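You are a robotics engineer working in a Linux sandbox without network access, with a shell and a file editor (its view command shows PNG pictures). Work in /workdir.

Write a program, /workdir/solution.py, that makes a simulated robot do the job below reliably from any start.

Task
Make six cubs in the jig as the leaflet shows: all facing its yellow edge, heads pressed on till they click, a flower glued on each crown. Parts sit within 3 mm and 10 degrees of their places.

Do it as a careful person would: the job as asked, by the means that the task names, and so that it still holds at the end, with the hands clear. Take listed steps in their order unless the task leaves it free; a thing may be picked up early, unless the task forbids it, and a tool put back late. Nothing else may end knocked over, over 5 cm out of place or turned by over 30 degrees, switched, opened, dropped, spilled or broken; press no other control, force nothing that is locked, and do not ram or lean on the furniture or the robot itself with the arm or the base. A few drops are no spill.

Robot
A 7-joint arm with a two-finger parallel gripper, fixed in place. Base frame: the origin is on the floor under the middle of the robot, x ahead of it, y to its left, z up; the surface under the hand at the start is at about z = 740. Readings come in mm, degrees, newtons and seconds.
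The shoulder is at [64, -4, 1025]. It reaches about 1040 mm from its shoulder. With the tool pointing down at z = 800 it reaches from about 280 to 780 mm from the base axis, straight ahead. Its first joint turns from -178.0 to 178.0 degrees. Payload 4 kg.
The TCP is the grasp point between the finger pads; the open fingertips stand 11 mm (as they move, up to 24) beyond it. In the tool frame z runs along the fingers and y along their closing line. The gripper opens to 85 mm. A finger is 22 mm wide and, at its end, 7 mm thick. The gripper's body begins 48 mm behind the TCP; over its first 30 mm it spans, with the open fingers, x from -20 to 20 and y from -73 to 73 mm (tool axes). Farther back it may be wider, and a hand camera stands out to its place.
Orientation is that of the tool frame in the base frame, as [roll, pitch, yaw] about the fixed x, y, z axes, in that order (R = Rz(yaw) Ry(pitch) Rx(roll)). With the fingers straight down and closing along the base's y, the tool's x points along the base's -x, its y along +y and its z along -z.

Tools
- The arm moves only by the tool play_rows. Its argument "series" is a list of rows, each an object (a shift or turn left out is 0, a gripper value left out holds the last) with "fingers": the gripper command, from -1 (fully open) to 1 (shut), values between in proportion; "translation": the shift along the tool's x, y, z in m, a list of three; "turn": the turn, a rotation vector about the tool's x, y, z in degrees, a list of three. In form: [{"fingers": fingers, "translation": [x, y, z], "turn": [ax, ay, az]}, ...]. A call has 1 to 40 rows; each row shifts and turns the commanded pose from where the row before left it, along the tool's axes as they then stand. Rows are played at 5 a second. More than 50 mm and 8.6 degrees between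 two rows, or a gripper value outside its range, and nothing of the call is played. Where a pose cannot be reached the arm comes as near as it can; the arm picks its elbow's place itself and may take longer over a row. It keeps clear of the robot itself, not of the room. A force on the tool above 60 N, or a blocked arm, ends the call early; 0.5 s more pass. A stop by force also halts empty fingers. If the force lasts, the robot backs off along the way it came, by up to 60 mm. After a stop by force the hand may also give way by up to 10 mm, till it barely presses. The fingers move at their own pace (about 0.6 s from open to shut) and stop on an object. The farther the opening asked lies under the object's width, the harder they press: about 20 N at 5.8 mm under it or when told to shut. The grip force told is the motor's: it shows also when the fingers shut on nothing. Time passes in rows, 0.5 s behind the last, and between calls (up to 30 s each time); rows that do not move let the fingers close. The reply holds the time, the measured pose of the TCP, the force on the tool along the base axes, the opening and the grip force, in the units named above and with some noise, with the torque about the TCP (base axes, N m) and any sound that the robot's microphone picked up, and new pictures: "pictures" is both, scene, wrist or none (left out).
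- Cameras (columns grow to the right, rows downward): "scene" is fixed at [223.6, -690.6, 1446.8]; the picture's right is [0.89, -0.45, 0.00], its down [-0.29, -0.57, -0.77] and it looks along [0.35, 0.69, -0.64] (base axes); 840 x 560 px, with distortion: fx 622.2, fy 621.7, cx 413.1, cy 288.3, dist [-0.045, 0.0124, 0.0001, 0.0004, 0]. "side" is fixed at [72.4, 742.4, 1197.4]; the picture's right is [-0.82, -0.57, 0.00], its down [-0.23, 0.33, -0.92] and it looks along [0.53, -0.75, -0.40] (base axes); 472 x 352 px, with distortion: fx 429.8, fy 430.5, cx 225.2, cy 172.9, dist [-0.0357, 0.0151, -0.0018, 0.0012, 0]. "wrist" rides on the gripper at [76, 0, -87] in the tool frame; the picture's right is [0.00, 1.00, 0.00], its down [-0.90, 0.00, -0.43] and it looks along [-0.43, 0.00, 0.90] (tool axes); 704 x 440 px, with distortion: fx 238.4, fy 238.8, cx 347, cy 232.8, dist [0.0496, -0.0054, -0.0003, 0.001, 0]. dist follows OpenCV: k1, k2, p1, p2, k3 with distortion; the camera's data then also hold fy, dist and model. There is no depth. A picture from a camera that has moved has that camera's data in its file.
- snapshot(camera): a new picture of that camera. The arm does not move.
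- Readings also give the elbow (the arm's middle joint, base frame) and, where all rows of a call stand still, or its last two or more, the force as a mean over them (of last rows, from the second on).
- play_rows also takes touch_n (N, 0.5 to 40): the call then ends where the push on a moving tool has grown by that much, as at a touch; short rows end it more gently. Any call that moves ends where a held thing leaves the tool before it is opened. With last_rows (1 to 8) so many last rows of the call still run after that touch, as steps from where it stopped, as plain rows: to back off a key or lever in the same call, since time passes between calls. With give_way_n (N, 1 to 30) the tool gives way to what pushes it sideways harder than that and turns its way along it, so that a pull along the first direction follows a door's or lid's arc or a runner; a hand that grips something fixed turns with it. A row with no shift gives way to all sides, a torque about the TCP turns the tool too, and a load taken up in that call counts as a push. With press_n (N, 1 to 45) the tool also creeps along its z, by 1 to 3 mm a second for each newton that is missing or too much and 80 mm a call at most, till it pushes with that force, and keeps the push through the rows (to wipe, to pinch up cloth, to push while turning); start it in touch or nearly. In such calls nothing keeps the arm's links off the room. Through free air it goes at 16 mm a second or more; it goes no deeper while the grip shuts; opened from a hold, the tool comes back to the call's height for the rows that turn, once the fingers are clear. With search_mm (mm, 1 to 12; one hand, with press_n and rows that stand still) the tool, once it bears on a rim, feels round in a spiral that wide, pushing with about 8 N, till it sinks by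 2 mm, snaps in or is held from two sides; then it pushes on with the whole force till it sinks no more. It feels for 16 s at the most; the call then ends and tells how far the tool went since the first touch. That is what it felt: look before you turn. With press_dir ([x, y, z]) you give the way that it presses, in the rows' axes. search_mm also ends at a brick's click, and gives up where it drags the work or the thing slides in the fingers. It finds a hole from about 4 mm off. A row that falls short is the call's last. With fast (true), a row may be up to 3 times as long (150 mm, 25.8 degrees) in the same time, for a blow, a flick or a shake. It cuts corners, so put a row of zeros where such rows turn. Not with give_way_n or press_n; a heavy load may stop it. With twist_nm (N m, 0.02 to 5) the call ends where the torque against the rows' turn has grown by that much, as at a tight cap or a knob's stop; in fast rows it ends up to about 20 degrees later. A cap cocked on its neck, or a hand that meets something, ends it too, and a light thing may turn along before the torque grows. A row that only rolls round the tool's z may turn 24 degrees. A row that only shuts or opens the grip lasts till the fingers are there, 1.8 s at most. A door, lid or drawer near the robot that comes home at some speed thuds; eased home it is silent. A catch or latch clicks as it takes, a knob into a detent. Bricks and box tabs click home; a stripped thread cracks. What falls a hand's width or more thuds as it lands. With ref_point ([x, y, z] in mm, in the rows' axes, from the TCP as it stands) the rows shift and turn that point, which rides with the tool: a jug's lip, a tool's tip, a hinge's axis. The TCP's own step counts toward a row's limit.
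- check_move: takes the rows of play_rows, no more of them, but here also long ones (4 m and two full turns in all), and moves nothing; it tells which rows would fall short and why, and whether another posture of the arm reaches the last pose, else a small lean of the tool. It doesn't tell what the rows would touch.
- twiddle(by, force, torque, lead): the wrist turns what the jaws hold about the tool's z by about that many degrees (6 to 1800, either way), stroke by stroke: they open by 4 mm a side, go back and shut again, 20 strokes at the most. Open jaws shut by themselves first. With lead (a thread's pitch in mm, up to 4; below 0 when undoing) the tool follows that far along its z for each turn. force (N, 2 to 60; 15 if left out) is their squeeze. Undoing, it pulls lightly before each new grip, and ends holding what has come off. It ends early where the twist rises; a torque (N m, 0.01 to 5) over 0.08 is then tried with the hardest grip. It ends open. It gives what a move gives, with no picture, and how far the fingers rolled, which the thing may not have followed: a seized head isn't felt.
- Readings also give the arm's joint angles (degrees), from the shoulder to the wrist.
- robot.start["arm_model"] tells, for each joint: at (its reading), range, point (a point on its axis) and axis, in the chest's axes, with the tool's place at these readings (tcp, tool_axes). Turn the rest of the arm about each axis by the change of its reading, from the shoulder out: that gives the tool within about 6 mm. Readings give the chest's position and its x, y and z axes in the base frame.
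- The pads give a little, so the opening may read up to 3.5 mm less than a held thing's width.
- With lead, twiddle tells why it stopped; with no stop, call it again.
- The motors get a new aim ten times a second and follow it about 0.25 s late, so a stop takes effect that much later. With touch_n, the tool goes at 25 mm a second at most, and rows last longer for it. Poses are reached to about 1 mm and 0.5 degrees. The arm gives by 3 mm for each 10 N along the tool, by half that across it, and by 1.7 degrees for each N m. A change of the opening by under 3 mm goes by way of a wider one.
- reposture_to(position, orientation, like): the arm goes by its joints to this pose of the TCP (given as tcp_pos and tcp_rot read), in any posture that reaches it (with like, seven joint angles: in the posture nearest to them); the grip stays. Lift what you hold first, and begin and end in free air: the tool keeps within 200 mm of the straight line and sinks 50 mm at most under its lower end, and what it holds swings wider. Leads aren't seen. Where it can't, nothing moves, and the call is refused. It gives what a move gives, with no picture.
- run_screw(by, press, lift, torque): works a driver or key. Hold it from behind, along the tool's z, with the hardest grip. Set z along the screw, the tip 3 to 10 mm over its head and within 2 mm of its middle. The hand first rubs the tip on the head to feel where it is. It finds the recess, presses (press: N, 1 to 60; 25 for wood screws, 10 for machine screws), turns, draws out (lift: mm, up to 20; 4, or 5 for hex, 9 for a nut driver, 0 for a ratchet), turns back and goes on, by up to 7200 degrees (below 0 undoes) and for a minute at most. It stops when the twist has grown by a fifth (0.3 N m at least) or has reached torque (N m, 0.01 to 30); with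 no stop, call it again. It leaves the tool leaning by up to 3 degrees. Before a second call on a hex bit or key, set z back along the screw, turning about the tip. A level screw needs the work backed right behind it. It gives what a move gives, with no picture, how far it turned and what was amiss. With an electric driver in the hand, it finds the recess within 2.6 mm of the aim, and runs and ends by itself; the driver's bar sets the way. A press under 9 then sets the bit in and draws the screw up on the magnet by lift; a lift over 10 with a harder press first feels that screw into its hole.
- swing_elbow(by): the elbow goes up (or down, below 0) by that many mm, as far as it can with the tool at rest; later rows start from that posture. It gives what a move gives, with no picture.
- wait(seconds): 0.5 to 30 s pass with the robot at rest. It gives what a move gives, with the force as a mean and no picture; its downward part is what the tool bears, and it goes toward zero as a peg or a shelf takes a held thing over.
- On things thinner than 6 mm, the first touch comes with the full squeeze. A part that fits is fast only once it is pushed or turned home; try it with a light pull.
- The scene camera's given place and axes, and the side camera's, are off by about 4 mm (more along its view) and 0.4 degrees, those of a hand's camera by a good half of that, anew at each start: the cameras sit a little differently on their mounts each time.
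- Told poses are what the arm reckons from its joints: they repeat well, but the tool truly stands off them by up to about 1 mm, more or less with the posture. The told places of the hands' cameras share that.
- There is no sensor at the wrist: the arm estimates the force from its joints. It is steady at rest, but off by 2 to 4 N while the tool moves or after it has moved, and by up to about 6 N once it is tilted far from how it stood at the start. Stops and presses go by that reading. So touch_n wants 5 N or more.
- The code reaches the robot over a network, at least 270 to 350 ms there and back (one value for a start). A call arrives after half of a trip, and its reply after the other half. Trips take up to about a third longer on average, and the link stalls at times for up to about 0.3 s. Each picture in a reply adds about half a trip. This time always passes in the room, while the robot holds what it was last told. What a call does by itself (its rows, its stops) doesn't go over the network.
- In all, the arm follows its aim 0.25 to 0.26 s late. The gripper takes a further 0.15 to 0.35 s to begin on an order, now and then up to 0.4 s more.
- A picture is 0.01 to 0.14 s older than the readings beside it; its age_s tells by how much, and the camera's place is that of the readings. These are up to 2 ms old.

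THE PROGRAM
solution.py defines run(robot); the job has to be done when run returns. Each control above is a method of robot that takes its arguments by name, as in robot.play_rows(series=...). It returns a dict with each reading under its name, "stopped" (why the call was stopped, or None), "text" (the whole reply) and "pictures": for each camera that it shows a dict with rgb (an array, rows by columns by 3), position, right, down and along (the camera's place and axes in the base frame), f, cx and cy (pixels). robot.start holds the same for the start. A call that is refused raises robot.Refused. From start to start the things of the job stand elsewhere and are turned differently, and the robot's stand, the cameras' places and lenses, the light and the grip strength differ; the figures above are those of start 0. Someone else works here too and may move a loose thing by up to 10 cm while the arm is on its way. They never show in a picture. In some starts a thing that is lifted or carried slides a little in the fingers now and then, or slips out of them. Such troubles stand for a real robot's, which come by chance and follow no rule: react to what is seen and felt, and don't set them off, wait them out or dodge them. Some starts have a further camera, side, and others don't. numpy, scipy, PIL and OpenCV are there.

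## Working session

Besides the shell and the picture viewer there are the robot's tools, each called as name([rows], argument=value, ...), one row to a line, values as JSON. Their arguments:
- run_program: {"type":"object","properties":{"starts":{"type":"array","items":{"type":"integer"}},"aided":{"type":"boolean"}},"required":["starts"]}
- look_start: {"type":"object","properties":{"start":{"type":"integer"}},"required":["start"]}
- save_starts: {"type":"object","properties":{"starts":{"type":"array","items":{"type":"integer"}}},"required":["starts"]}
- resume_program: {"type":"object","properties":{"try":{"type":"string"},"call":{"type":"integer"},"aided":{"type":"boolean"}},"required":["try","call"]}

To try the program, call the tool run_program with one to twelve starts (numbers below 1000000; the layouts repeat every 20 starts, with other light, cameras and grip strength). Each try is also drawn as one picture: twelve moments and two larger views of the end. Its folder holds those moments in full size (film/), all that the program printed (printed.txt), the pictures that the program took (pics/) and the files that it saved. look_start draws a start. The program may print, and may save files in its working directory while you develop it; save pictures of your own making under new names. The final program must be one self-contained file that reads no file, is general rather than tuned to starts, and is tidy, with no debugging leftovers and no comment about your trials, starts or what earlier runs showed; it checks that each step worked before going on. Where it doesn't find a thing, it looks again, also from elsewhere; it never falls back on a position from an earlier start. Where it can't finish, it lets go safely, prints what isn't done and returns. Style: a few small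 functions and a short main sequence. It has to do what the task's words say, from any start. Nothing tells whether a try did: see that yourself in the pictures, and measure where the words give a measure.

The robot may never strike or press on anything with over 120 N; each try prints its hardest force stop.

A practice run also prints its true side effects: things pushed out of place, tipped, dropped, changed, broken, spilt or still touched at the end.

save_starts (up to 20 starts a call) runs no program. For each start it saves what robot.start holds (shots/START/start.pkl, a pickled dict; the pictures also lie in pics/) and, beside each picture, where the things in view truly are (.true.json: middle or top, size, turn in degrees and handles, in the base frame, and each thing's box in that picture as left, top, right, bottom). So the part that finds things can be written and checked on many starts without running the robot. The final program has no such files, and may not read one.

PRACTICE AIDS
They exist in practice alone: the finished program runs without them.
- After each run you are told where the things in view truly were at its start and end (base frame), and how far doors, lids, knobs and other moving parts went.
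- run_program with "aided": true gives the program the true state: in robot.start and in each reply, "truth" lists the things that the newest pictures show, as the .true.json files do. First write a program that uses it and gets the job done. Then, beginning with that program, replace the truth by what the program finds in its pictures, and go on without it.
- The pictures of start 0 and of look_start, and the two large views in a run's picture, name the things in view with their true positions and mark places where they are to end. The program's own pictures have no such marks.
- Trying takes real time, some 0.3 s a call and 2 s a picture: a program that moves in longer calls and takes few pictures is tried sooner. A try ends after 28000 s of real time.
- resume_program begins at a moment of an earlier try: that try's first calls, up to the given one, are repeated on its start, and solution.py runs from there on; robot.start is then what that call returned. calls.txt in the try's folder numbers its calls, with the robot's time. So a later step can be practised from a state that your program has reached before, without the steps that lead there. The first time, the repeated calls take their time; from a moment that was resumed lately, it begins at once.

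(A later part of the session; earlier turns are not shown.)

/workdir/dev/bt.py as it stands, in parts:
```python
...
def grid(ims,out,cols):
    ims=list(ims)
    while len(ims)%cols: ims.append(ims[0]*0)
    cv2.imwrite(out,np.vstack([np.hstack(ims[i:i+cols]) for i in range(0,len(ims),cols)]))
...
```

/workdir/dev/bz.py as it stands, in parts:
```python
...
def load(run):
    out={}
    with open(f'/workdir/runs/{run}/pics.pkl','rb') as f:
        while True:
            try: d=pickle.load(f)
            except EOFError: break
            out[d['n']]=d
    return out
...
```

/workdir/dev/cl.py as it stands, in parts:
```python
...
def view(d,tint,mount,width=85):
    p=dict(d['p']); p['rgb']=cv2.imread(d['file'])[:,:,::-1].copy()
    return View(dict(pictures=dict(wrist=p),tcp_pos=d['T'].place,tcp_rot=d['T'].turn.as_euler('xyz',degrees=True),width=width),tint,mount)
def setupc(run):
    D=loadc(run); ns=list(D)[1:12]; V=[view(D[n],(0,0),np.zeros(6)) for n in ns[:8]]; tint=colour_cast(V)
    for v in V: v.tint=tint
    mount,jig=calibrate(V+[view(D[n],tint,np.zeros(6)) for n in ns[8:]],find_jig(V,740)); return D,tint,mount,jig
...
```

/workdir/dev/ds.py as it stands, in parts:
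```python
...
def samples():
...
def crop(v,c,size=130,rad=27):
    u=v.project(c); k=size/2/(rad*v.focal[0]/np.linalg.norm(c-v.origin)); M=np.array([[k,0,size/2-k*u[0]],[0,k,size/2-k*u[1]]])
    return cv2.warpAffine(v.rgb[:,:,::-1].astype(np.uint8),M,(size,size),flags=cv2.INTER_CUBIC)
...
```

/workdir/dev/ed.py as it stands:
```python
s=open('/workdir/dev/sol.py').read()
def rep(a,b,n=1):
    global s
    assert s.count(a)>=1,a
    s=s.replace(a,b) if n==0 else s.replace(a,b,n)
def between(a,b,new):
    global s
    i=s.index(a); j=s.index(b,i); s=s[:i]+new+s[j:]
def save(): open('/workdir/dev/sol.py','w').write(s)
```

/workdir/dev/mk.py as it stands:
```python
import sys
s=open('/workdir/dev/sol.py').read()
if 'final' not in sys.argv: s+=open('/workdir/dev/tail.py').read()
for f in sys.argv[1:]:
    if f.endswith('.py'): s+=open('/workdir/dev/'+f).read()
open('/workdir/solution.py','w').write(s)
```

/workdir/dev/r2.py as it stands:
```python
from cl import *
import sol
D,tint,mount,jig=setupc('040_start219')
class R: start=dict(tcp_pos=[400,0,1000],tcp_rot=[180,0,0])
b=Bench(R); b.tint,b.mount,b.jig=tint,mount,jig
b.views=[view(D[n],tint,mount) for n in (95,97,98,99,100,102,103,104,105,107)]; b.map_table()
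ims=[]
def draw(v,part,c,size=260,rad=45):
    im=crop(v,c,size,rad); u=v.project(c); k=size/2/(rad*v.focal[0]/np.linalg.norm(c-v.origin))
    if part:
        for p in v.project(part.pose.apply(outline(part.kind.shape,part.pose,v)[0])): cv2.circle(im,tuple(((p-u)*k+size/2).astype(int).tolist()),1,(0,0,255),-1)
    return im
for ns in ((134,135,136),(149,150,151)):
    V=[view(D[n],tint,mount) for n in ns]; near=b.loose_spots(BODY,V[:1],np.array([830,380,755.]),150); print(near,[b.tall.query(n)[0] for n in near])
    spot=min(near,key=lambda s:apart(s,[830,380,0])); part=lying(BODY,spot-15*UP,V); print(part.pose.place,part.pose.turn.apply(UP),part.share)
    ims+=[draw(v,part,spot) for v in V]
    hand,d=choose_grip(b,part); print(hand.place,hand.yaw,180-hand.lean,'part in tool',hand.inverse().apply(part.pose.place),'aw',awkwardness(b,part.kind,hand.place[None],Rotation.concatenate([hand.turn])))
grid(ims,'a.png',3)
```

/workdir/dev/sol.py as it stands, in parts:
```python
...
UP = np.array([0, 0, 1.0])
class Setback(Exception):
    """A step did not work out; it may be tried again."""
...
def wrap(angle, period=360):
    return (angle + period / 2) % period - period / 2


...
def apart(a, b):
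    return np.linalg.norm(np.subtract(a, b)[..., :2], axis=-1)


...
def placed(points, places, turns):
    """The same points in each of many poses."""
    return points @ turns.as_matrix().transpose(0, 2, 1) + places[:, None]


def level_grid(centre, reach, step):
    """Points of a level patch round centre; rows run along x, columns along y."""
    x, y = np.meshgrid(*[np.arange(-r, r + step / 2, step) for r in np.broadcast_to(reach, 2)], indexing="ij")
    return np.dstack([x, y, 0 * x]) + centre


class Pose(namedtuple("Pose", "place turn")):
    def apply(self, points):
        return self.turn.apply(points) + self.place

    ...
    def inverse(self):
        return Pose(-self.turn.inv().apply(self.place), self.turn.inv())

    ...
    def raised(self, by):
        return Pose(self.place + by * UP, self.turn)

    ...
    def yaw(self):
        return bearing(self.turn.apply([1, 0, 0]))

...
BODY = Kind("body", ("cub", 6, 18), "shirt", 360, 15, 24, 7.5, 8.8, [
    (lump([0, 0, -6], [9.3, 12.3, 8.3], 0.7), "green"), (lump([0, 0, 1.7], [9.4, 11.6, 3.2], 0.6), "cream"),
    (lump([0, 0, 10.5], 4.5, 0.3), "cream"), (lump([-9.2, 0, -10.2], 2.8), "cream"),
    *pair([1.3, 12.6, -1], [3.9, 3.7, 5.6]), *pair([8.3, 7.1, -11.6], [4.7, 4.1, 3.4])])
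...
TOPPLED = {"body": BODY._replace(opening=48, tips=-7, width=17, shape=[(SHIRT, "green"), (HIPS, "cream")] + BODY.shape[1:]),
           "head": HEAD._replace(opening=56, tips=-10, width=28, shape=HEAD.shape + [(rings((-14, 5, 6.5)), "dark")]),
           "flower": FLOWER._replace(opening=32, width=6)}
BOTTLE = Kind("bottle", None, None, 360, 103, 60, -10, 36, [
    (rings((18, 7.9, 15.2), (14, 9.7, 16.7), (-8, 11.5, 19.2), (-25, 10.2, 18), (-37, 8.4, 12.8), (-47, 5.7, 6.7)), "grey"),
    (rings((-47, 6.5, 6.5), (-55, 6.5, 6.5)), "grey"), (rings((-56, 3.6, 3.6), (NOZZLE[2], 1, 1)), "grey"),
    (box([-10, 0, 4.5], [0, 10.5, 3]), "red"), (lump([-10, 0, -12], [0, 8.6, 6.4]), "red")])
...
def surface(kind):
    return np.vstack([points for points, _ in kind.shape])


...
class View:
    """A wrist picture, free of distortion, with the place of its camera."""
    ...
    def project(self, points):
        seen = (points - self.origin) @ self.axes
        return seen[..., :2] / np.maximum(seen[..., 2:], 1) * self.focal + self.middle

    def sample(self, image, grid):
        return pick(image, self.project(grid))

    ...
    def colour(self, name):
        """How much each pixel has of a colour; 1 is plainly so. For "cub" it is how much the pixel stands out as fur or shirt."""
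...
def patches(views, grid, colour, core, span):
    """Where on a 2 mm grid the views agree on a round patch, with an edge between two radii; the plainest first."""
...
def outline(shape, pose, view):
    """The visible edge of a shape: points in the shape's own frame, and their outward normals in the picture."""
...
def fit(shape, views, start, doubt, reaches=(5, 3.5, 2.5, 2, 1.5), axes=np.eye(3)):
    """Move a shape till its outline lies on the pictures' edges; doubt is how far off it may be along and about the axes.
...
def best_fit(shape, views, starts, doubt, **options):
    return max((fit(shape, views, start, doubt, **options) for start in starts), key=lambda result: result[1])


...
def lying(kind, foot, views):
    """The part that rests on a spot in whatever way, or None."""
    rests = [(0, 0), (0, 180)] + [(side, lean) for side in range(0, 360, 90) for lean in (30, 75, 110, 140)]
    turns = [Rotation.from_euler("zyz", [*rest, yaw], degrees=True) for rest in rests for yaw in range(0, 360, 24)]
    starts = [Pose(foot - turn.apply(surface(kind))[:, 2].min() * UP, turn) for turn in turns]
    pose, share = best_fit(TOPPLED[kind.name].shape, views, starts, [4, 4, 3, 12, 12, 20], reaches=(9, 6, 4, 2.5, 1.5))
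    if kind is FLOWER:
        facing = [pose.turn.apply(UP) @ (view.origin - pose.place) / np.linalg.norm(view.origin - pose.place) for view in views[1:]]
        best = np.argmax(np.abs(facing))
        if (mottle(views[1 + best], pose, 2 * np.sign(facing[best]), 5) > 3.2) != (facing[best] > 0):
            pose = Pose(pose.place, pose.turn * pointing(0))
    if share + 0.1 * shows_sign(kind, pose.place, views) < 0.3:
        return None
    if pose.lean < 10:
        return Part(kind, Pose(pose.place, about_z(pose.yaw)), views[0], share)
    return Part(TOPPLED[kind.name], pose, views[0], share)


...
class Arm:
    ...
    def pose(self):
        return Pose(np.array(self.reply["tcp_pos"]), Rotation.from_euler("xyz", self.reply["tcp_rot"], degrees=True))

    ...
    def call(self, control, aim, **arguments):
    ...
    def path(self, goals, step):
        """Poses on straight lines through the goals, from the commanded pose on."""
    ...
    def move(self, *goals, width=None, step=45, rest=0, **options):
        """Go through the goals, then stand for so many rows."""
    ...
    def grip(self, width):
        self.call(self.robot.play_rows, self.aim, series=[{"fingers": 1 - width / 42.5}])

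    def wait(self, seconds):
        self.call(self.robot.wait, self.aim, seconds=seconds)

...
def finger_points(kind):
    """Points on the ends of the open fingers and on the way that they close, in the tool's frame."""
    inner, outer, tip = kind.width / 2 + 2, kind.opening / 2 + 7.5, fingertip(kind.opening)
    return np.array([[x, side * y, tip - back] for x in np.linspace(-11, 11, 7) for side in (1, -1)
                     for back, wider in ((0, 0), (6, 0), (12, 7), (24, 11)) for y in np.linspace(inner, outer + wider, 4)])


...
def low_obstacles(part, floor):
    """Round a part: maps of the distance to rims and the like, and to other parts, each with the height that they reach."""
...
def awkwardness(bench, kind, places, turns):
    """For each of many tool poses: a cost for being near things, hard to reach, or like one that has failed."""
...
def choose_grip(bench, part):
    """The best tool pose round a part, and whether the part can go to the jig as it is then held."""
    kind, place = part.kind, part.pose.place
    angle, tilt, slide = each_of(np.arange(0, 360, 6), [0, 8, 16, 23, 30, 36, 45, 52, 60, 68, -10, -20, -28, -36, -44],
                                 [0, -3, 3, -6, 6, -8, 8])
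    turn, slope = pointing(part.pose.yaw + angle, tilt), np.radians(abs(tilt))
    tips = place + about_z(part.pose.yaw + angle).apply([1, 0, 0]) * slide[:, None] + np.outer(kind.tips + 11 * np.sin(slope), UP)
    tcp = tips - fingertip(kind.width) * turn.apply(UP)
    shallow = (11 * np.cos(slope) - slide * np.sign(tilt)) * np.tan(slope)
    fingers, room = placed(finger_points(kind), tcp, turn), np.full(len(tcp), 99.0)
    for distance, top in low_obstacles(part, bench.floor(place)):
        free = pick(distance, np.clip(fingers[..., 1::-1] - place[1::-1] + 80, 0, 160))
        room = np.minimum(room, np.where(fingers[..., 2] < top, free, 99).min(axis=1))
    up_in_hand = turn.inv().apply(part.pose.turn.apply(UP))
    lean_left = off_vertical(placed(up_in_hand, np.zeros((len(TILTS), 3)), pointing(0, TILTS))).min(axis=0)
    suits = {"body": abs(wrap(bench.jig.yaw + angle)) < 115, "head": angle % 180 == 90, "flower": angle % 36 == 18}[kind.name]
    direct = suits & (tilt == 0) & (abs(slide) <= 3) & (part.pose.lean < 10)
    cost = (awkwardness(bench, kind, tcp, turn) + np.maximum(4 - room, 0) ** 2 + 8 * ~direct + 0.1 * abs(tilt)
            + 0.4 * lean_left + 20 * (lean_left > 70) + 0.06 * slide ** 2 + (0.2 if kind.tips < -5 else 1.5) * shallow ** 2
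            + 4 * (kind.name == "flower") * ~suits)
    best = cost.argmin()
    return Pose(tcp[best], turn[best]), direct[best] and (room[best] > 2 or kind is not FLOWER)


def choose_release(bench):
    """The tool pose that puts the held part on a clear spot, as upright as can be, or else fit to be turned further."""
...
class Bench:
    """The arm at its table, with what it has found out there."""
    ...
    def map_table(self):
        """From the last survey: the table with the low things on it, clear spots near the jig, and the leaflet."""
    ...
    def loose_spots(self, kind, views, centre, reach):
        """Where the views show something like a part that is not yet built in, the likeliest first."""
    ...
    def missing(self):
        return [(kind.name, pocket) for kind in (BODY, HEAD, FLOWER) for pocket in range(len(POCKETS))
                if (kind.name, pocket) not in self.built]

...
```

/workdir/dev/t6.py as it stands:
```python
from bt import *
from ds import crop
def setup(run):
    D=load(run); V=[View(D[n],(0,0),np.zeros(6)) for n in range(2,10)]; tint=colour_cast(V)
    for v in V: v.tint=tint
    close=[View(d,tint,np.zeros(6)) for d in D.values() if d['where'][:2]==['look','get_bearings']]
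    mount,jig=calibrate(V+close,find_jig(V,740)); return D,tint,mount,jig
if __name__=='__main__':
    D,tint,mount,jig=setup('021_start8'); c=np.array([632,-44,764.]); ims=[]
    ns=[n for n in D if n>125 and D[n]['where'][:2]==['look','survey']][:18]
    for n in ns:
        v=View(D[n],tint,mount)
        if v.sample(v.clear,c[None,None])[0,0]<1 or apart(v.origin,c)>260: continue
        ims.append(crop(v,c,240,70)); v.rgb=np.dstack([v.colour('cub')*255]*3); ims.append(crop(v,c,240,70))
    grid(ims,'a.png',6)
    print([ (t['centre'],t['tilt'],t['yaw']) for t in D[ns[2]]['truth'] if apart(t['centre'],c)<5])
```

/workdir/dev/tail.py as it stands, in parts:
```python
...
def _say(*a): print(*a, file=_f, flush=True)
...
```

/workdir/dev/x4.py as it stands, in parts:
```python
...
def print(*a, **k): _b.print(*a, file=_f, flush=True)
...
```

View /workdir/dev/a.png

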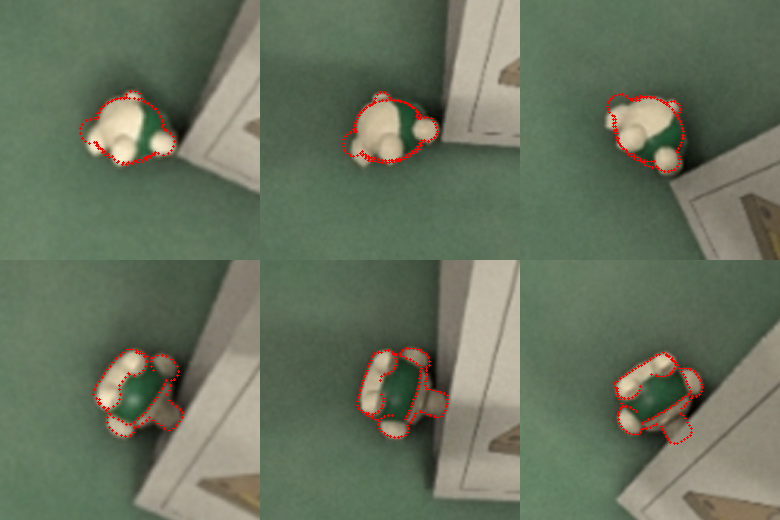

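```bash
cd /workdir/dev; cat > r3.py <<'E'
from cl import *
import time
D,tint,mount,jig=setupc('040_start219')
V=[view(D[n],tint,mount) for n in (134,135,136)]
kind=BODY; ims=[]
def draw(v,shape,pose,c,size=200,rad=30):
    im=crop(v,c,size,rad); u=v.project(c); k=size/2/(rad*v.focal[0]/np.linalg.norm(c-v.origin))
    for p in v.project(pose.apply(outline(shape,pose,v)[0])): cv2.circle(im,tuple(((p-u)*k+size/2).astype(int).tolist()),1,(0,0,255),-1)
    return im
for foot in ([824,368,742.],[822.2,368,740.],[820,366,740.]):
  for leans in ((30,75,110,140),(125,155)):
    t0=time.time()
    rests = [(side, lean) for side in range(0, 360, 90) for lean in leans]
    turns = [Rotation.from_euler("zyz", [*rest, yaw], degrees=True) for rest in rests for yaw in range(0, 360, 24)]
    starts = [Pose(foot - turn.apply(surface(kind))[:, 2].min() * UP, turn) for turn in turns]
    R=sorted([fit(TOPPLED['body'].shape,V,s,[4,4,3,12,12,20],reaches=(9,6,4,2.5,1.5)) for s in starts],key=lambda r:-r[1])
    print(foot,leans,round(time.time()-t0),[(p.place.round().tolist(),round(p.lean),round(s,2)) for p,s in R[:4]])
    ims+=[draw(v,TOPPLED['body'].shape,R[0][0],np.array([822,368,755.])) for v in V]
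grid(ims,'a.png',6)
E
python r3.py
```

```text
[824, 368, 742.0] (30, 75, 110, 140) 15 [([822.0, 368.0, 761.0], 25, np.float64(0.27)), ([822.0, 368.0, 760.0], 25, np.float64(0.26)), ([822.0, 368.0, 758.0], 27, np.float64(0.26)), ([826.0, 370.0, 750.0], 147, np.float64(0.25))]
[824, 368, 742.0] (125, 155) 7 [([824.0, 371.0, 751.0], 133, np.float64(0.27)), ([826.0, 371.0, 749.0], 145, np.float64(0.26)), ([821.0, 373.0, 753.0], 150, np.float64(0.26)), ([826.0, 370.0, 751.0], 148, np.float64(0.25))]
[822.2, 368, 740.0] (30, 75, 110, 140) 13 [([826.0, 370.0, 756.0], 15, np.float64(0.29)), ([822.0, 368.0, 760.0], 26, np.float64(0.26)), ([822.0, 368.0, 758.0], 27, np.float64(0.25)), ([826.0, 371.0, 750.0], 147, np.float64(0.25))]
[822.2, 368, 740.0] (125, 155) 7 [([826.0, 370.0, 750.0], 147, np.float64(0.26)), ([822.0, 367.0, 750.0], 159, np.float64(0.26)), ([824.0, 371.0, 750.0], 133, np.float64(0.25)), ([826.0, 370.0, 749.0], 147, np.float64(0.25))]
[820, 366, 740.0] (30, 75, 110, 140) 14 [([826.0, 370.0, 756.0], 13, np.float64(0.29)), ([826.0, 370.0, 756.0], 22, np.float64(0.28)), ([822.0, 368.0, 759.0], 26, np.float64(0.27)), ([822.0, 368.0, 760.0], 26, np.float64(0.26))]
[820, 366, 740.0] (125, 155) 7 [([825.0, 366.0, 750.0], 149, np.float64(0.27)), ([824.0, 371.0, 750.0], 133, np.float64(0.26)), ([823.0, 370.0, 753.0], 161, np.float64(0.26)), ([826.0, 370.0, 749.0], 146, np.float64(0.25))]
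```

View /workdir/dev/a.png

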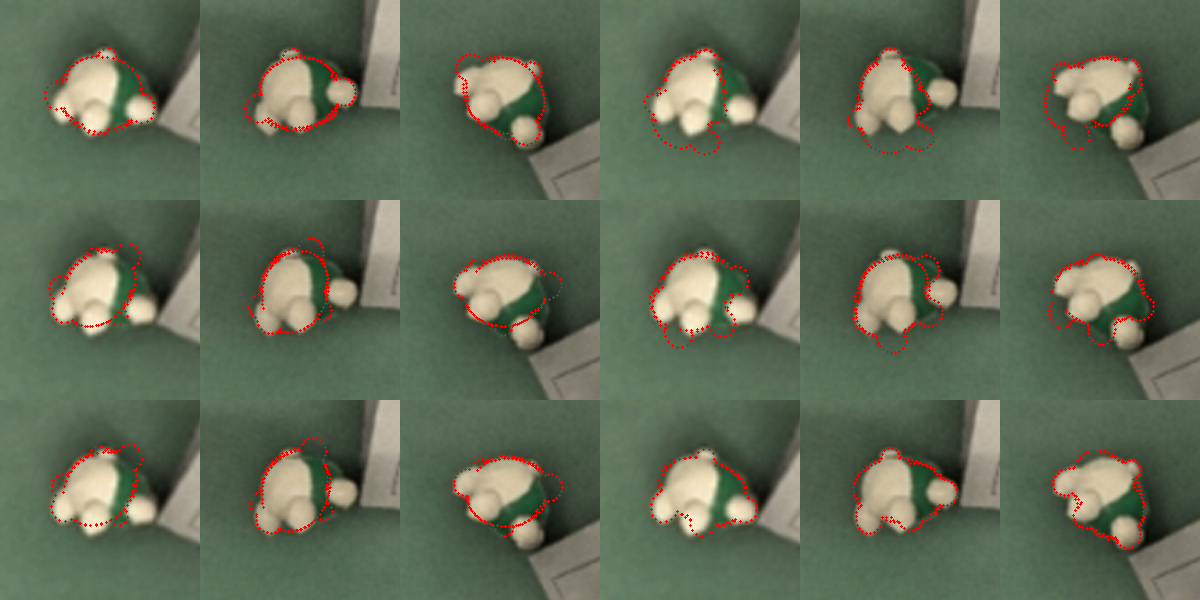

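```bash
cd /workdir/dev; ls -la /tmp/*.pkl; cat ev2.py | head -40; echo ....; cat dr.py; echo ....; cat tail.py; echo ....; cat bt.py; nproc
```

```text
-rw-r--r-- 1 agent agent 148401460 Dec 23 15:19 /tmp/ds.pkl
-rw-r--r-- 1 agent agent   5874999 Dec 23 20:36 /tmp/ev.pkl
-rw-r--r-- 1 agent agent  17759257 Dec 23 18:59 /tmp/fl.pkl
-rw-r--r-- 1 agent agent     23592 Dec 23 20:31 /tmp/gt.pkl
-rw-r--r-- 1 agent agent   4160498 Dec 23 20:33 /tmp/gt2.pkl
-rw-r--r-- 1 agent agent     26758 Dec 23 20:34 /tmp/gt3.pkl
-rw-r--r-- 1 agent agent 206319016 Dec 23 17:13 /tmp/hs.pkl
-rw-r--r-- 1 agent agent  16607276 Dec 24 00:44 /tmp/r1.pkl
-rw-r--r-- 1 agent agent 542347043 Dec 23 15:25 /tmp/us.pkl
from sv import *
import sol
GT=pickle.load(open('/tmp/gt3.pkl','rb')); K={k.name:k for k in (BODY,HEAD,FLOWER)}
def one(f):
    s,b=bench(f); out=[]; run=s['run'][9:]
    for k in [K[n] for n in sys.argv[2].split(',')]:
        g=level_grid([580,0,0],(380,660),2); g[...,2]=b.floor(g)+2+k.rise
        sp=patches(b.views,k.marks,g); sc=patches.score; T=[u[1] for u in GT[s['L']] if u[0]==k.name]
        rank=[min([j for j,x in enumerate(sp) if apart(x,t)<12],default=-1) for t in T]
        fs=[(round(float(sc[j]),2),x) for j,x in enumerate(sp) if all(apart(x,u[1])>15 for u in GT[s['L']]) and apart(x,0)<1000]
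        oth=[round(float(sc[j]),2) for j,x in enumerate(sp) if any(apart(x,u[1])<15 for u in GT[s['L']] if u[0]!=k.name)]
        def cr(x): return crop(min(b.views,key=lambda v:apart(v.origin,x)+999*(v.sample(v.clear,x[None,None])[0,0]<1)),x,80,45)
        out.append((run,k.name,[round(float(sc[r]),2) if r>=0 else 0 for r in rank],[f[0] for f in fs],oth,[cr(t) for t in T],[cr(f[1]) for f in fs[:3]],max(apart(sp[r],t) for r,t in zip(rank,T) if r>=0)))
    return out
if __name__=='__main__':
    R=sum(Pool(2).map(one,data(sys.argv[1])),[]); ims=[]
    for name in sys.argv[2].split(','):
        X=[r for r in R if r[1]==name]; print(name,'true',np.round(np.percentile(sum([r[2] for r in X],[]),[0,2,10,50]),2).tolist(),'best false',np.round(np.percentile([max(r[3],default=0) for r in X],[10,50,90,100]),2).tolist(),'n',np.percentile([len(r[3]) for r in X],[50,100]),'other kind',max(max(r[4],default=0) for r in X),'err',max(r[7] for r in X))
        for j,m,sg in ((2,5,1),(3,6,-1)):
            for sc,im,run in sorted([(sc,im,r[0]) for r in X for sc,im in zip(r[j],r[m])],key=lambda a:sg*a[0])[:14]:
                im=im.copy(); cv2.putText(im,f'{run} {sc}',(2,11),0,.38,(0,0,255)); ims.append(im)
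            while len(ims)%14: ims.append(ims[0]*0)
    grid(ims,'a.png',14)
....
import glob,re,numpy as np,sys
np.set_printoptions(precision=2,suppress=True)
def nums(s): return [float(x) for x in re.findall(r'-?\d+\.?\d*',s)]
R=[]
for f in sorted(glob.glob('/workdir/runs/'+sys.argv[1]+'/dbg.txt')):
    C=[(m[3],np.array(nums(m[4])),np.array(nums(m[6]))) for l in open(f) if (m:=re.match(r'(\d+) t(\d+) (\S+) n\d+ \[([^]]*)\] \[([^]]*)\] F \[([^]]*)\]',l))]
    for i,c in enumerate(C):
        if c[0].startswith('wait<add_flower'):
            j=i-1
            while C[j][0].startswith('press'): j-=1
            if not C[j][0].startswith('feel'): continue
            k=i+1
            while k<len(C) and not C[k][0].startswith('grip'): k+=1
            R.append([C[j][1],C[i-1][1]-C[j][1],c[1]-C[j][1],C[i+1][1]-C[j][1],C[i+2][1]-C[j][1],c[2],C[i+1][2],C[i+2][2]])
R=np.array(R); print(R.shape)
for n,k in zip('pressed waited unloaded lifted Fwait Funl Flift'.split(),range(1,8)): print(n,R[:,k].mean(0),R[:,k].std(0))
d=R[:,3]-R[:,2]; print('spring back',d.mean(0),d.std(0),np.percentile(np.hypot(d[:,0],d[:,1]),[50,90,99,100]))
for lo,hi in ((500,570),(570,700)):
    m=(R[:,0,0]>lo)&(R[:,0,0]<hi); print(lo,R[m,2].mean(0),d[m].mean(0))
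print(np.polyfit(R[:,0,1],R[:,2,1],1),np.polyfit(R[:,0,1],d[:,1],1))
....


# ================================================================ DEBUG TAIL (development only)
import pickle as _pickle, traceback as _tb, sys as _sys, os as _os, time as _time
np.set_printoptions(suppress=True, precision=1, linewidth=220)
_f = open('dbg.txt', 'w'); _S = dict(n=0, t=0, crops=[], log=[], truth=[], sheet=0)
def _say(*a): print(*a, file=_f, flush=True)
_KN = {'stopped','text','time_s','tcp_pos','tcp_rot','wrist_force','wrist_torque','width','gripper_force','joint angles','elbow','chest position','chest axes','truth','pictures','arm_model',"joints allow a turn about the tool's z of"}
class _Robot:
    def __init__(s, r): s._r = r; s.start = r.start; s.Refused = r.Refused
    def __getattr__(s, name):
        def call(**k):
            try: r = getattr(s._r, name)(**k)
            except s._r.Refused as e:
                _say('  REFUSED', name, e); print('REFUSED', name, str(e)[:150]); raise
            _S['n'] += 1; _S['t'] = r.get('time_s', 0)
            if name == 'check_move': return r
            fr = _sys._getframe(1); st = []
            while fr and fr.f_code.co_name not in ('run', 'attempt'):
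                if not fr.f_code.co_name.startswith('_') and fr.f_code.co_name not in ('call', 'move', 'travel', '<listcomp>'): st.append(fr.f_code.co_name)
                fr = fr.f_back
            _say(f"{_S['n']} t{r['time_s']:.0f} {'<'.join(st[:3])} n{len(k.get('series', []))}", np.array(r['tcp_pos']), np.array(r['tcp_rot']).round(), 'F', np.array(r['wrist_force']).round(), 'w', r['width'], r['gripper_force'], 'q', [int(x) for x in r['joint angles']], ('STOP' if 'as much as was asked' in r['stopped'] else r['stopped'][:60]) if r['stopped'] else '', {a: b for a, b in r.items() if a not in _KN and a != 'mean force' and not a.startswith('stopped')} or '')
            _watch(r)
            if r.get('pictures'):
                _S['truth'] = r.get('truth', [])
                d = {a: b for a, b in r.items() if a not in ('arm_model', 'pictures')}
                d['pictures'] = {c: {**p, 'rgb': cv2.imencode('.png', p['rgb'])[1]} for c, p in r['pictures'].items()}
                d['n'] = _S['n']; d['where'] = st
                with open('pics.pkl', 'ab') as g: _pickle.dump(d, g)
            return r
        return call
def _watch(r):
    T = Pose(np.array(r['tcp_pos']), Rotation.from_euler('xyz', r['tcp_rot'], degrees=True))
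    if r['gripper_force'] > 3 and r['width'] > 3:
        for t in r.get('truth', []):
            p = T.inverse().apply(t['centre'])
            if np.linalg.norm(p - [0, 0, 22]) < 18: _say('      held', t['name'][-4:], p, 'tilt', t['tilt'], 'rel yaw', round(wrap(t['yaw'] - 90 - T.yaw)))
    if r.get('heard') and 'snap' not in str(r['heard']): print(f"{_S['n']}: heard", r['heard'])
_cg = choose_grip
def choose_grip(bench, part):
    table = bench.floor(part.pose.place); hand, direct = _cg(bench, part); c = part.pose.place; g = level_grid([*c[:2], table + 10], 80, 1)
    im = cv2.resize(part.view.sample(part.view.rgb[:, :, ::-1].copy(), g).astype(np.uint8), (322, 322), interpolation=cv2.INTER_CUBIC)
    for (d, _), col in zip(low_obstacles(part, table), ((0, 0, 255), (255, 0, 0))):
        cv2.drawContours(im, cv2.findContours((cv2.resize(d, (322, 322)) < 0).astype(np.uint8), cv2.RETR_LIST, cv2.CHAIN_APPROX_NONE)[0], -1, col, 1)
    for p in hand.apply(finger_points(part.kind)):
        if p[2] < table + 38: cv2.circle(im, (int((p[1] - c[1] + 80.5) * 2), int((p[0] - c[0] + 80.5) * 2)), 1, (0, 255, 255) if p[2] < table + 17 else (255, 160, 0), -1)
    im = im[51:271, 51:271].copy(); cv2.putText(im, f"{_S['n']} t{180 - hand.lean:.0f} {'D' if direct else ''}", (2, 14), 0, .5, (0, 0, 0), 2)
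    _G.append(im); c = _G + [im * 0] * (-len(_G) % 8); cv2.imwrite('grips.jpg', np.vstack([np.hstack(c[i:i + 8]) for i in range(0, len(c), 8)]))
    return hand, direct
_G = []
def _flush():
    c = _S['crops']
    if c:
        while len(c) % 10: c.append(c[0] * 0)
        cv2.imwrite(f"fit_{_S['sheet']}.jpg", np.vstack([np.hstack(c[i:i + 10]) for i in range(0, len(c), 10)])); _S['sheet'] += 1; _S['crops'] = []
def _report(shape, views, res, who):
    pose, share = res; v = views[-1]; allp = np.vstack([p for p, _ in shape]); c = pose.apply(allp.mean(0)); rad = np.linalg.norm(allp - allp.mean(0), axis=1).max() + 9
    u = v.project(c); k = 90 / (rad * v.focal[0] / np.linalg.norm(c - v.origin)); M = np.array([[k, 0, 90 - k * u[0]], [0, k, 90 - k * u[1]]])
    im = cv2.warpAffine(v.rgb[:, :, ::-1].astype(np.uint8), M, (180, 180), flags=cv2.INTER_CUBIC)
    for p in v.project(pose.apply(outline(shape, pose, v)[0]))[::2]: cv2.circle(im, tuple(int(x) for x in np.clip((M @ [*p, 1]) * 8, -9999, 9999)), 5, (0, 0, 255), -1, cv2.LINE_AA, 3)
    cv2.putText(im, f"{_S['n']} {who} {share:.2f}", (2, 12), 0, .42, (255, 0, 0)); _S['crops'].append(im)
    if len(_S['crops']) >= 60: _flush()
    name = next((K.name for K in (BODY, HEAD, FLOWER, BOTTLE, *TOPPLED.values()) if K.shape is shape), 'glue'); T = [t for t in _S['truth'] if name in t['name'] and apart(t['centre'], pose.place) < 20]; tr = ''
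    if T:
        t = min(T, key=lambda t: np.linalg.norm(t['centre'] - pose.place))
        tr = f"| true {t['centre']} yaw {wrap(t['yaw'] - 90):.0f} tilt {t['tilt']} err {pose.apply([0 if name == 'flower' else 1.1, 0, 0]) - t['centre']} {wrap(pose.yaw - t['yaw'] + 90, 72 if name == 'flower' else 360):.0f}"
    _say(f"    fit {who} {name} {pose.place} yaw {pose.yaw:.1f} lean {pose.lean:.1f} share {share:.2f} {tr}")
_fit, _best = fit, best_fit
def fit(shape, views, *a, **k):
    r = _fit(shape, views, *a, **k); who = _sys._getframe(1).f_code.co_name
    if not who.startswith('<'): _report(shape, views, r, who)
    return r
def best_fit(shape, views, *a, **k):
    r = _best(shape, views, *a, **k); _report(shape, views, r, _sys._getframe(1).f_code.co_name); return r
def _wrapf(name):
    g = globals()[name]
    def w(*a, **k):
        r = g(*a, **k); _say('   ', name, [(x.place, round(x.yaw, 1), round(180 - x.lean)) if isinstance(x, Pose) else x for x in (r if type(r) is tuple else [r])]); return r
    globals()[name] = w
for _n in ('choose_grip', 'choose_release', 'calibrate', 'colour_cast', 'find_jig'): _wrapf(_n)
_ly = lying
def lying(kind, *a):
    r = _ly(kind, *a); _say('    LYING', kind.name, r and (r.pose.place, round(r.pose.lean), round(r.share, 2))); return r
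def _init(s, *a):
    Exception.__init__(s, *a); _say('  SETBACK', *a); print(f"{_S['n']}:", str(a[0])[:70])
Setback.__init__ = _init
_run = run
def run(robot):
    t = _time.time()
    try: _run(_Robot(robot))
    except Exception: _say(_tb.format_exc()); print(_tb.format_exc()[-600:])
    _flush(); print('calls', _S['n'], 'time', _S['t'], 'real', round(_time.time() - t))
....
import sys,re; from pk import *; import sol; from sol import *
np.set_printoptions(suppress=True,precision=1,linewidth=200)
def state(run):
    t=open(f'/workdir/runs/{run}/dbg.txt').read()
    tint=eval(re.findall(r'colour_cast (.*)',t)[-1]); 
    array=np.array
    mount,jig=eval(re.findall(r'calibrate (.*)',t)[-1])
    return tint,mount,jig,t
def tcp(d): return Pose(np.array(d['tcp_pos']),Rotation.from_euler('xyz',d['tcp_rot'],degrees=True))
def overlay(shape,pose,v,label='',size=300):
    allp=np.vstack([p for p,_ in shape]); c=pose.apply(allp.mean(0)); rad=np.linalg.norm(allp-allp.mean(0),axis=1).max()+9
    u=v.project(c); k=size/2/(rad*v.focal[0]/np.linalg.norm(c-v.origin)); M=np.array([[k,0,size/2-k*u[0]],[0,k,size/2-k*u[1]]])
    im=cv2.warpAffine(v.rgb[:,:,::-1].astype(np.uint8),M,(size,size),flags=cv2.INTER_CUBIC)
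    for p in v.project(pose.apply(outline(shape,pose,v)[0]))[::2]: cv2.circle(im,tuple(int(x) for x in np.clip((M@[*p,1])*8,-9999,9999)),5,(0,0,255),-1,cv2.LINE_AA,3)
    cv2.putText(im,label,(2,12),0,.42,(255,0,0)); return im
def grid(ims,out,cols):
    ims=list(ims)
    while len(ims)%cols: ims.append(ims[0]*0)
    cv2.imwrite(out,np.vstack([np.hstack(ims[i:i+cols]) for i in range(0,len(ims),cols)]))
if __name__=='__main__':
    shape=[(p-[0,0,103],c) for p,c in BOTTLE]; noz=NOZZLE-[0,0,103]; ims=[]
    nominal=Pose(np.zeros(3),pointing(180,-27)).backed(12).inverse()
    for run in ('015_start2','015_start3','015_start4','015_start5'):
        tint,mount,jig,t=state(run); D=load(run)
        for n,d in D.items():
            if d['where'][:1]==['take_bottle'] or d['where'][:2]==['look','dab']:
                v=View(d,tint,mount); T=tcp(d)
                starts=[T*nominal*Pose(np.array([a*0.4,0,0]),Rotation.from_rotvec([0,a,0],degrees=True)) for a in (-10,-5,0,5,10)]
                pose,share=best_fit(shape,[v],starts,[3,2,1.5,4,5,6],reaches=(6,4,3,2,1.5,1.5))
                h=(T*nominal).inverse()*pose
                print(run[-1],n,d['where'][0][:4],round(share,2),h.place,h.turn.as_rotvec(degrees=True),'noz',h.apply(noz)-noz)
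                if run[-1] in '45': ims.append(overlay(shape,pose,v,f'{run[-1]} {n} {share:.2f}',260))
    grid(ims[:21],'a.png',7)
2
```

```bash
cd /workdir/dev; cat > r4.py <<'E'
from cl import *
from ds import samples
from multiprocessing import Pool
import ast
def silhouette(shape, pose, view, colour=None):
    mask = np.zeros(view.clear.shape, np.float32)
    for points, own in sorted(shape, key=lambda piece: -np.linalg.norm(pose.apply(piece[0].mean(axis=0)) - view.origin)):
        cv2.fillConvexPoly(mask, cv2.convexHull(view.project(pose.apply(points)).round().astype(np.int32)), int(colour in (None, own)))
    return mask
S=[s for s in samples() if s['kind']=='body' and len(s['reps'])==3 and s['tilt']>10]
from collections import Counter
def one(i):
    kind=BODY
    if i<0:
        D,tint,mount,jig=setupc('040_start219'); V=[view(D[n],tint,mount) for n in (134,135,136)]; c=np.array([825,366,750.]); tilt=149; foot=np.array([824,368,742.])
    else:
        s=S[i]; V=[View(d,s['tint'],s['mount']) for d in s['reps']]; c=s['c']; tilt=s['tilt']
        g=level_grid([*c[:2],757],40,2); sp=patches(V[:1],g,*BODY.mark)
        if not len(sp): return None
        foot=min(sp,key=lambda x:apart(x,c))-15*UP
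    rests = [(0, 0), (0, 180)] + [(side, lean) for side in range(0, 360, 90) for lean in (30, 75, 110, 140)]
    turns = [Rotation.from_euler("zyz", [*rest, yaw], degrees=True) for rest in rests for yaw in range(0, 360, 24)]
    starts = [Pose(foot - turn.apply(surface(kind))[:, 2].min() * UP, turn) for turn in turns]
    shape=TOPPLED['body'].shape
    R=[fit(shape,V,s,[4,4,3,12,12,20],reaches=(9,6,4,2.5,1.5)) for s in starts]
    G=[v.colour('shirt') for v in V]; out=[]
    for p,sh in R:
        a=[];b=[]
        for v,g in zip(V,G):
            m=silhouette(shape,p,v,'green'); al=silhouette(shape,p,v)
            a.append((m*g).sum()/(m.sum()+1)); b.append((abs(m-g)*al).sum()/(al.sum()+1))
        out.append([*(p.place-c),p.lean-tilt,sh,np.mean(a),np.mean(b)])
    return tilt,np.array(out)
if __name__=='__main__':
    print(Counter(s['tilt'] for s in S))
    R=[r for r in Pool(2).map(one,range(-1,len(S))) if r]; pickle.dump(R,open('/tmp/r4.pkl','wb'))
E
time python r4.py; cat > r5.py <<'E'
import pickle,numpy as np
np.set_printoptions(suppress=True,precision=2,linewidth=200)
R=pickle.load(open('/tmp/r4.pkl','rb'))
for name,f in (('share',lambda o:o[:,4]),('a.3',lambda o:o[:,4]+.3*o[:,5]),('b.5',lambda o:o[:,4]-.5*o[:,6]),('b1',lambda o:o[:,4]-o[:,6])):
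    B=np.array([np.r_[t,o[f(o).argmax()]] for t,o in R]); bad=(abs(B[:,4])>20)|(np.linalg.norm(B[:,1:4],axis=1)>6)
    print(name,len(B),'bad',bad.sum(),'first',B[0]); print(B[bad])
E
python r5.py
```

```text
Counter({107: 9, 71: 5, 113: 4, 49: 1, 131: 1})
share 21 bad 1 first [ 149.     -2.78    2.     10.58 -124.09    0.27    0.22    0.19]
[[ 149.     -2.78    2.     10.58 -124.09    0.27    0.22    0.19]]
a.3 21 bad 1 first [ 149.     -1.9     5.26    5.62 -105.04    0.21    0.47    0.1 ]
[[ 149.     -1.9     5.26    5.62 -105.04    0.21    0.47    0.1 ]]
b.5 21 bad 1 first [ 149.      1.13    3.68    5.39 -138.36    0.25    0.11    0.13]
[[ 149.      1.13    3.68    5.39 -138.36    0.25    0.11    0.13]]
b1 21 bad 1 first [ 149.     -4.57    5.98    5.09 -133.78    0.19    0.28    0.05]
[[ 149.     -4.57    5.98    5.09 -133.78    0.19    0.28    0.05]]
real	4m16.889s
user	7m33.177s
sys	0m1.599s
```

```bash
cd /workdir/dev; cat > r5.py <<'E'
import pickle,numpy as np
np.set_printoptions(suppress=True,precision=2,linewidth=200)
R=pickle.load(open('/tmp/r4.pkl','rb'))
for k in (0,.003,.005,.01,.02):
    f=lambda o:o[:,4]-k*o[:,2]
    B=np.array([np.r_[t,o[f(o).argmax()]] for t,o in R]); bad=(abs(B[:,4])>20)|(np.linalg.norm(B[:,1:4],axis=1)>6)
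    print(k,len(B),'bad',bad.sum(),'first',B[0],'shares',np.sort(B[:,5])[:5]); print(B[bad])
E
python r5.py; grep -h "LYING" /workdir/runs/03[45]_*/dbg.txt | sed 's/np.float64//; s/array//' | awk '{print $2, $(NF-1), $NF}' | tr -d '(),' | sort -k1,1 -k2,2n | awk '{printf "%s:%s:%s ", substr($1,1,1),$2,$3}'
```

```text
0 21 bad 1 first [ 149.     -2.78    2.     10.58 -124.09    0.27    0.22    0.19] shares [0.27 0.3  0.3  0.31 0.32]
[[ 149.     -2.78    2.     10.58 -124.09    0.27    0.22    0.19]]
0.003 21 bad 0 first [149.     0.65   4.49   0.18  -2.46   0.25   0.13   0.22] shares [0.25 0.3  0.3  0.31 0.32]
[]
0.005 21 bad 0 first [149.     0.65   4.49   0.18  -2.46   0.25   0.13   0.22] shares [0.25 0.3  0.3  0.31 0.32]
[]
0.01 21 bad 2 first [149.     0.65   4.49   0.18  -2.46   0.25   0.13   0.22] shares [0.25 0.26 0.3  0.31 0.32]
[[113.    -4.5    2.76  -5.07  26.45   0.26   0.41   0.25]
 [107.     5.33  -0.41  -3.21  52.59   0.32   0.08   0.23]]
0.02 21 bad 13 first [149.     2.81   4.18  -7.4  -18.72   0.14   0.18   0.27] shares [0.1  0.14 0.17 0.2  0.21]
[[149.     2.81   4.18  -7.4  -18.72   0.14   0.18   0.27]
 [ 49.    -4.16  -0.2   -8.38 109.23   0.25   0.23   0.1 ]
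 [107.     1.57  -2.43  -6.12  51.27   0.26   0.21   0.3 ]
 [113.    -1.36   5.66  -8.63  54.54   0.21   0.34   0.24]
 [113.    -2.69  -1.89  -5.93  39.18   0.23   0.29   0.28]
 [113.    -2.6   -2.09  -5.87  39.45   0.24   0.3    0.27]
 [ 71.     2.12   3.81 -17.31  47.18   0.1    0.16   0.32]
 [ 71.    -0.69   1.67 -12.36  89.64   0.23   0.08   0.26]
 [113.    -3.66  -4.37  -5.    22.85   0.28   0.54   0.29]
 [ 71.    -1.09  -2.84 -10.19  89.98   0.22   0.01   0.25]
 [107.     0.76   4.32  -9.58  69.14   0.2    0.14   0.25]
 [107.     5.33  -0.41  -3.21  52.59   0.32   0.08   0.23]
 [131.    -3.69  -0.99 -10.85  16.5    0.17   0.05   0.31]]
b:body:None b:74:0.34 b:117:0.33 f:0:0.59 f:0:0.61 f:17:0.49 f:18:0.45 f:18:0.49 f:28:0.44 f:48:0.42 f:49:0.43 f:64:0.39 f:179:0.54 h:39:0.39 h:50:0.44 h:54:0.54 h:60:0.51 h:116:0.53 h:179:0.56 
```

```bash
cd /workdir/dev; cat > e.py <<'E'
from ed import *
rep('''    """The part that rests on a spot in whatever way, or None."""''','''    """The part that rests on a spot in whatever way, or None. Of poses that fit alike, the lowest is the likeliest."""''')
rep('''    pose, share = best_fit(TOPPLED[kind.name].shape, views, starts, [4, 4, 3, 12, 12, 20], reaches=(9, 6, 4, 2.5, 1.5))
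''','''    fits = (fit(TOPPLED[kind.name].shape, views, start, [4, 4, 3, 12, 12, 20], reaches=(9, 6, 4, 2.5, 1.5)) for start in starts)
    pose, share = max(fits, key=lambda result: result[1] - result[0].place[2] / 300)
''')
rep('''    fingers, room = placed(finger_points(kind), tcp, turn), np.full(len(tcp), 99.0)
''','''    past_middle = ((tips - place) * turn.apply(UP)).sum(axis=1)
    fingers, room = placed(finger_points(kind), tcp, turn), np.full(len(tcp), 99.0)
''')
rep('''            + 4 * (kind.name == "flower") * ~suits)''','''            + 4 * (kind.name == "flower") * ~suits + 10 * (kind.tips < -5) * np.maximum(3 - past_middle, 0) ** 2)''')
save()
E
python e.py; python lint.py; python r2.py; cat > x8.py <<'E'

# ---- practice drops near the origin
import builtins as _b
def print(*a, **k): _b.print(*a, file=_f, flush=True)
_carry, _move = Bench.carry, Arm.move
_R = {'done': set()}
def _c(self, hand, **o):
    rng = _R.setdefault('rng', np.random.default_rng(int(abs(self.jig.place[1]) * 100)))
    key = self.missing()[0] if self.missing() else None
    far = (self.arm.pose * self.held[1]).place[0] > self.jig.place[0] + 130
    if self.held[0] is not BOTTLE and key not in _R['done'] and far and rng.random() < 0.85:
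        _R['done'].add(key); _R['kind'] = self.held[0].name
        self.arm.sabotage = [rng.uniform(0.3, 1)] if rng.random() < 0.5 else [None, rng.uniform(0, 0.35)]
    return _carry(self, hand, **o)
def _m(self, *goals, **o):
    q = getattr(self, 'sabotage', []); f = q.pop(0) if q else None
    if f is None: return _move(self, *goals, **o)
    poses = self.path(goals, o.get('step', 45)); k = int(f * (len(poses) - 1)); poses = poses[:k + 1] + [poses[k]] * 4
    rows = [{"translation": (s / 1000).tolist(), "turn": t.as_rotvec(degrees=True).tolist()} for s, t in (a.inverse() * b for a, b in zip(poses, poses[1:]))]
    rows[k]['fingers'] = 1 - (self.width + 8) / 42.5
    self.call(self.robot.play_rows, poses[-1], series=rows[:40])
    self.wait(1); self.move(self.aim.raised(40)); self.grip(0)
    _say('DROP', _R['kind'], round(f, 2), self.pose.place)
    raise Setback('dropped')
Bench.carry, Arm.move = _c, _m
E
python mk.py x8.py
```

```text
unused {'run'}
135 1106
[array([824., 368., 757.])] [25.317977802344327]
[825.6 370.5 750.2] [ 0.6  0.  -0.8] 0.2525861943156054
[809.4 377.2 764.6] -22.318553364429135 59.999999999999986 part in tool [-3.7  0.  22.4] aw [17.2]
[array([856., 364., 757.])] [21.18962010041709]
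[855.9 358.4 749.4] [-0.2 -0.9 -0.2] 0.4086760065872543
[843.9 362.5 765.7] -18.859410529707304 52.0 part in tool [-5.   0.  20.1] aw [126.9]
```

```bash
cd /workdir/dev; cat > r6.py <<'E'
from cl import *
import sol,inspect
D,tint,mount,jig=setupc('040_start219')
class R: start=dict(tcp_pos=[400,0,1000],tcp_rot=[180,0,0])
b=Bench(R); b.tint,b.mount,b.jig=tint,mount,jig
b.views=[view(D[n],tint,mount) for n in (95,97,98,99,100,102,103,104,105,107)]; b.map_table()
src=inspect.getsource(sol.choose_grip).replace("    best = cost.argmin()","""    best = cost.argmin()
    aw=awkwardness(bench, kind, tcp, turn); yaw=wrap(part.pose.yaw+angle)
    for t in (8,16,23,30,36,45,52,60,68):
        i=np.where(tilt==t,cost,1e9).argmin(); print(t,'cost %.0f yaw %.0f slide %d aw %.0f room %.1f lean_left %.0f past %.1f'%(cost[i],yaw[i],slide[i],aw[i],room[i],lean_left[i],past_middle[i]))
""")
exec(src,sol.__dict__); ims=[]
for ns in ((134,135,136),(149,150,151)):
    V=[view(D[n],tint,mount) for n in ns]; near=b.loose_spots(BODY,V[:1],np.array([830,380,755.]),150)
    spot=min(near,key=lambda s:apart(s,[830,380,0])); part=lying(BODY,spot-15*UP,V)
    hand,d=sol.choose_grip(b,part); table=740; c=part.pose.place; g=level_grid([*c[:2],750],80,1)
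    im = cv2.resize(part.view.sample(part.view.rgb[:, :, ::-1].copy(), g).astype(np.uint8), (483, 483), interpolation=cv2.INTER_CUBIC)
    for (d, _), col in zip(low_obstacles(part, table), ((0, 0, 255), (255, 0, 0))):
        cv2.drawContours(im, cv2.findContours((cv2.resize(d, (483, 483)) < 0).astype(np.uint8), cv2.RETR_LIST, cv2.CHAIN_APPROX_NONE)[0], -1, col, 1)
    for p in hand.apply(finger_points(part.kind)):
        if p[2] < table + 38: cv2.circle(im, (int((p[1] - c[1] + 80.5) * 3), int((p[0] - c[0] + 80.5) * 3)), 1, (0, 255, 255) if p[2] < table + 17 else (255, 160, 0), -1)
    ims.append(im[::-1,::-1].copy())
grid(ims,'a.png',2)
E
python r6.py
```

```text
8 cost 19422 yaw 26 slide -8 aw 19103 room -11.8 lean_left 87 past 4.3
16 cost 9487 yaw 26 slide -8 aw 9147 room -11.6 lean_left 95 past 1.6
23 cost 1071 yaw 26 slide -8 aw 601 room -11.8 lean_left 102 past -0.6
30 cost 316 yaw -4 slide -3 aw 10 room -6.9 lean_left 107 past -0.2
36 cost 232 yaw -10 slide 0 aw 7 room -4.6 lean_left 113 past 0.4
45 cost 176 yaw -16 slide 3 aw 4 room -4.1 lean_left 122 past 1.6
52 cost 134 yaw -22 slide 3 aw 0 room -0.7 lean_left 114 past 1.3
60 cost 132 yaw -22 slide 3 aw 17 room 1.5 lean_left 106 past 1.3
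68 cost 975 yaw -22 slide 3 aw 878 room 3.0 lean_left 98 past 1.6
8 cost 24278 yaw 23 slide -8 aw 23654 room -20.1 lean_left 70 past 4.3
16 cost 14202 yaw 23 slide -8 aw 13620 room -18.7 lean_left 65 past 1.6
23 cost 5886 yaw 23 slide -8 aw 5119 room -20.2 lean_left 62 past -0.6
30 cost 767 yaw 29 slide 0 aw 132 room -19.8 lean_left 53 past 1.3
36 cost 737 yaw 29 slide 3 aw 116 room -20.1 lean_left 51 past 2.2
45 cost 627 yaw -13 slide 3 aw 123 room -16.2 lean_left 88 past 1.6
52 cost 563 yaw -19 slide 6 aw 127 room -15.1 lean_left 92 past 3.7
60 cost 582 yaw -19 slide 3 aw 119 room -15.0 lean_left 90 past 1.3
68 cost 2004 yaw -25 slide 3 aw 1560 room -14.7 lean_left 94 past 1.6
```

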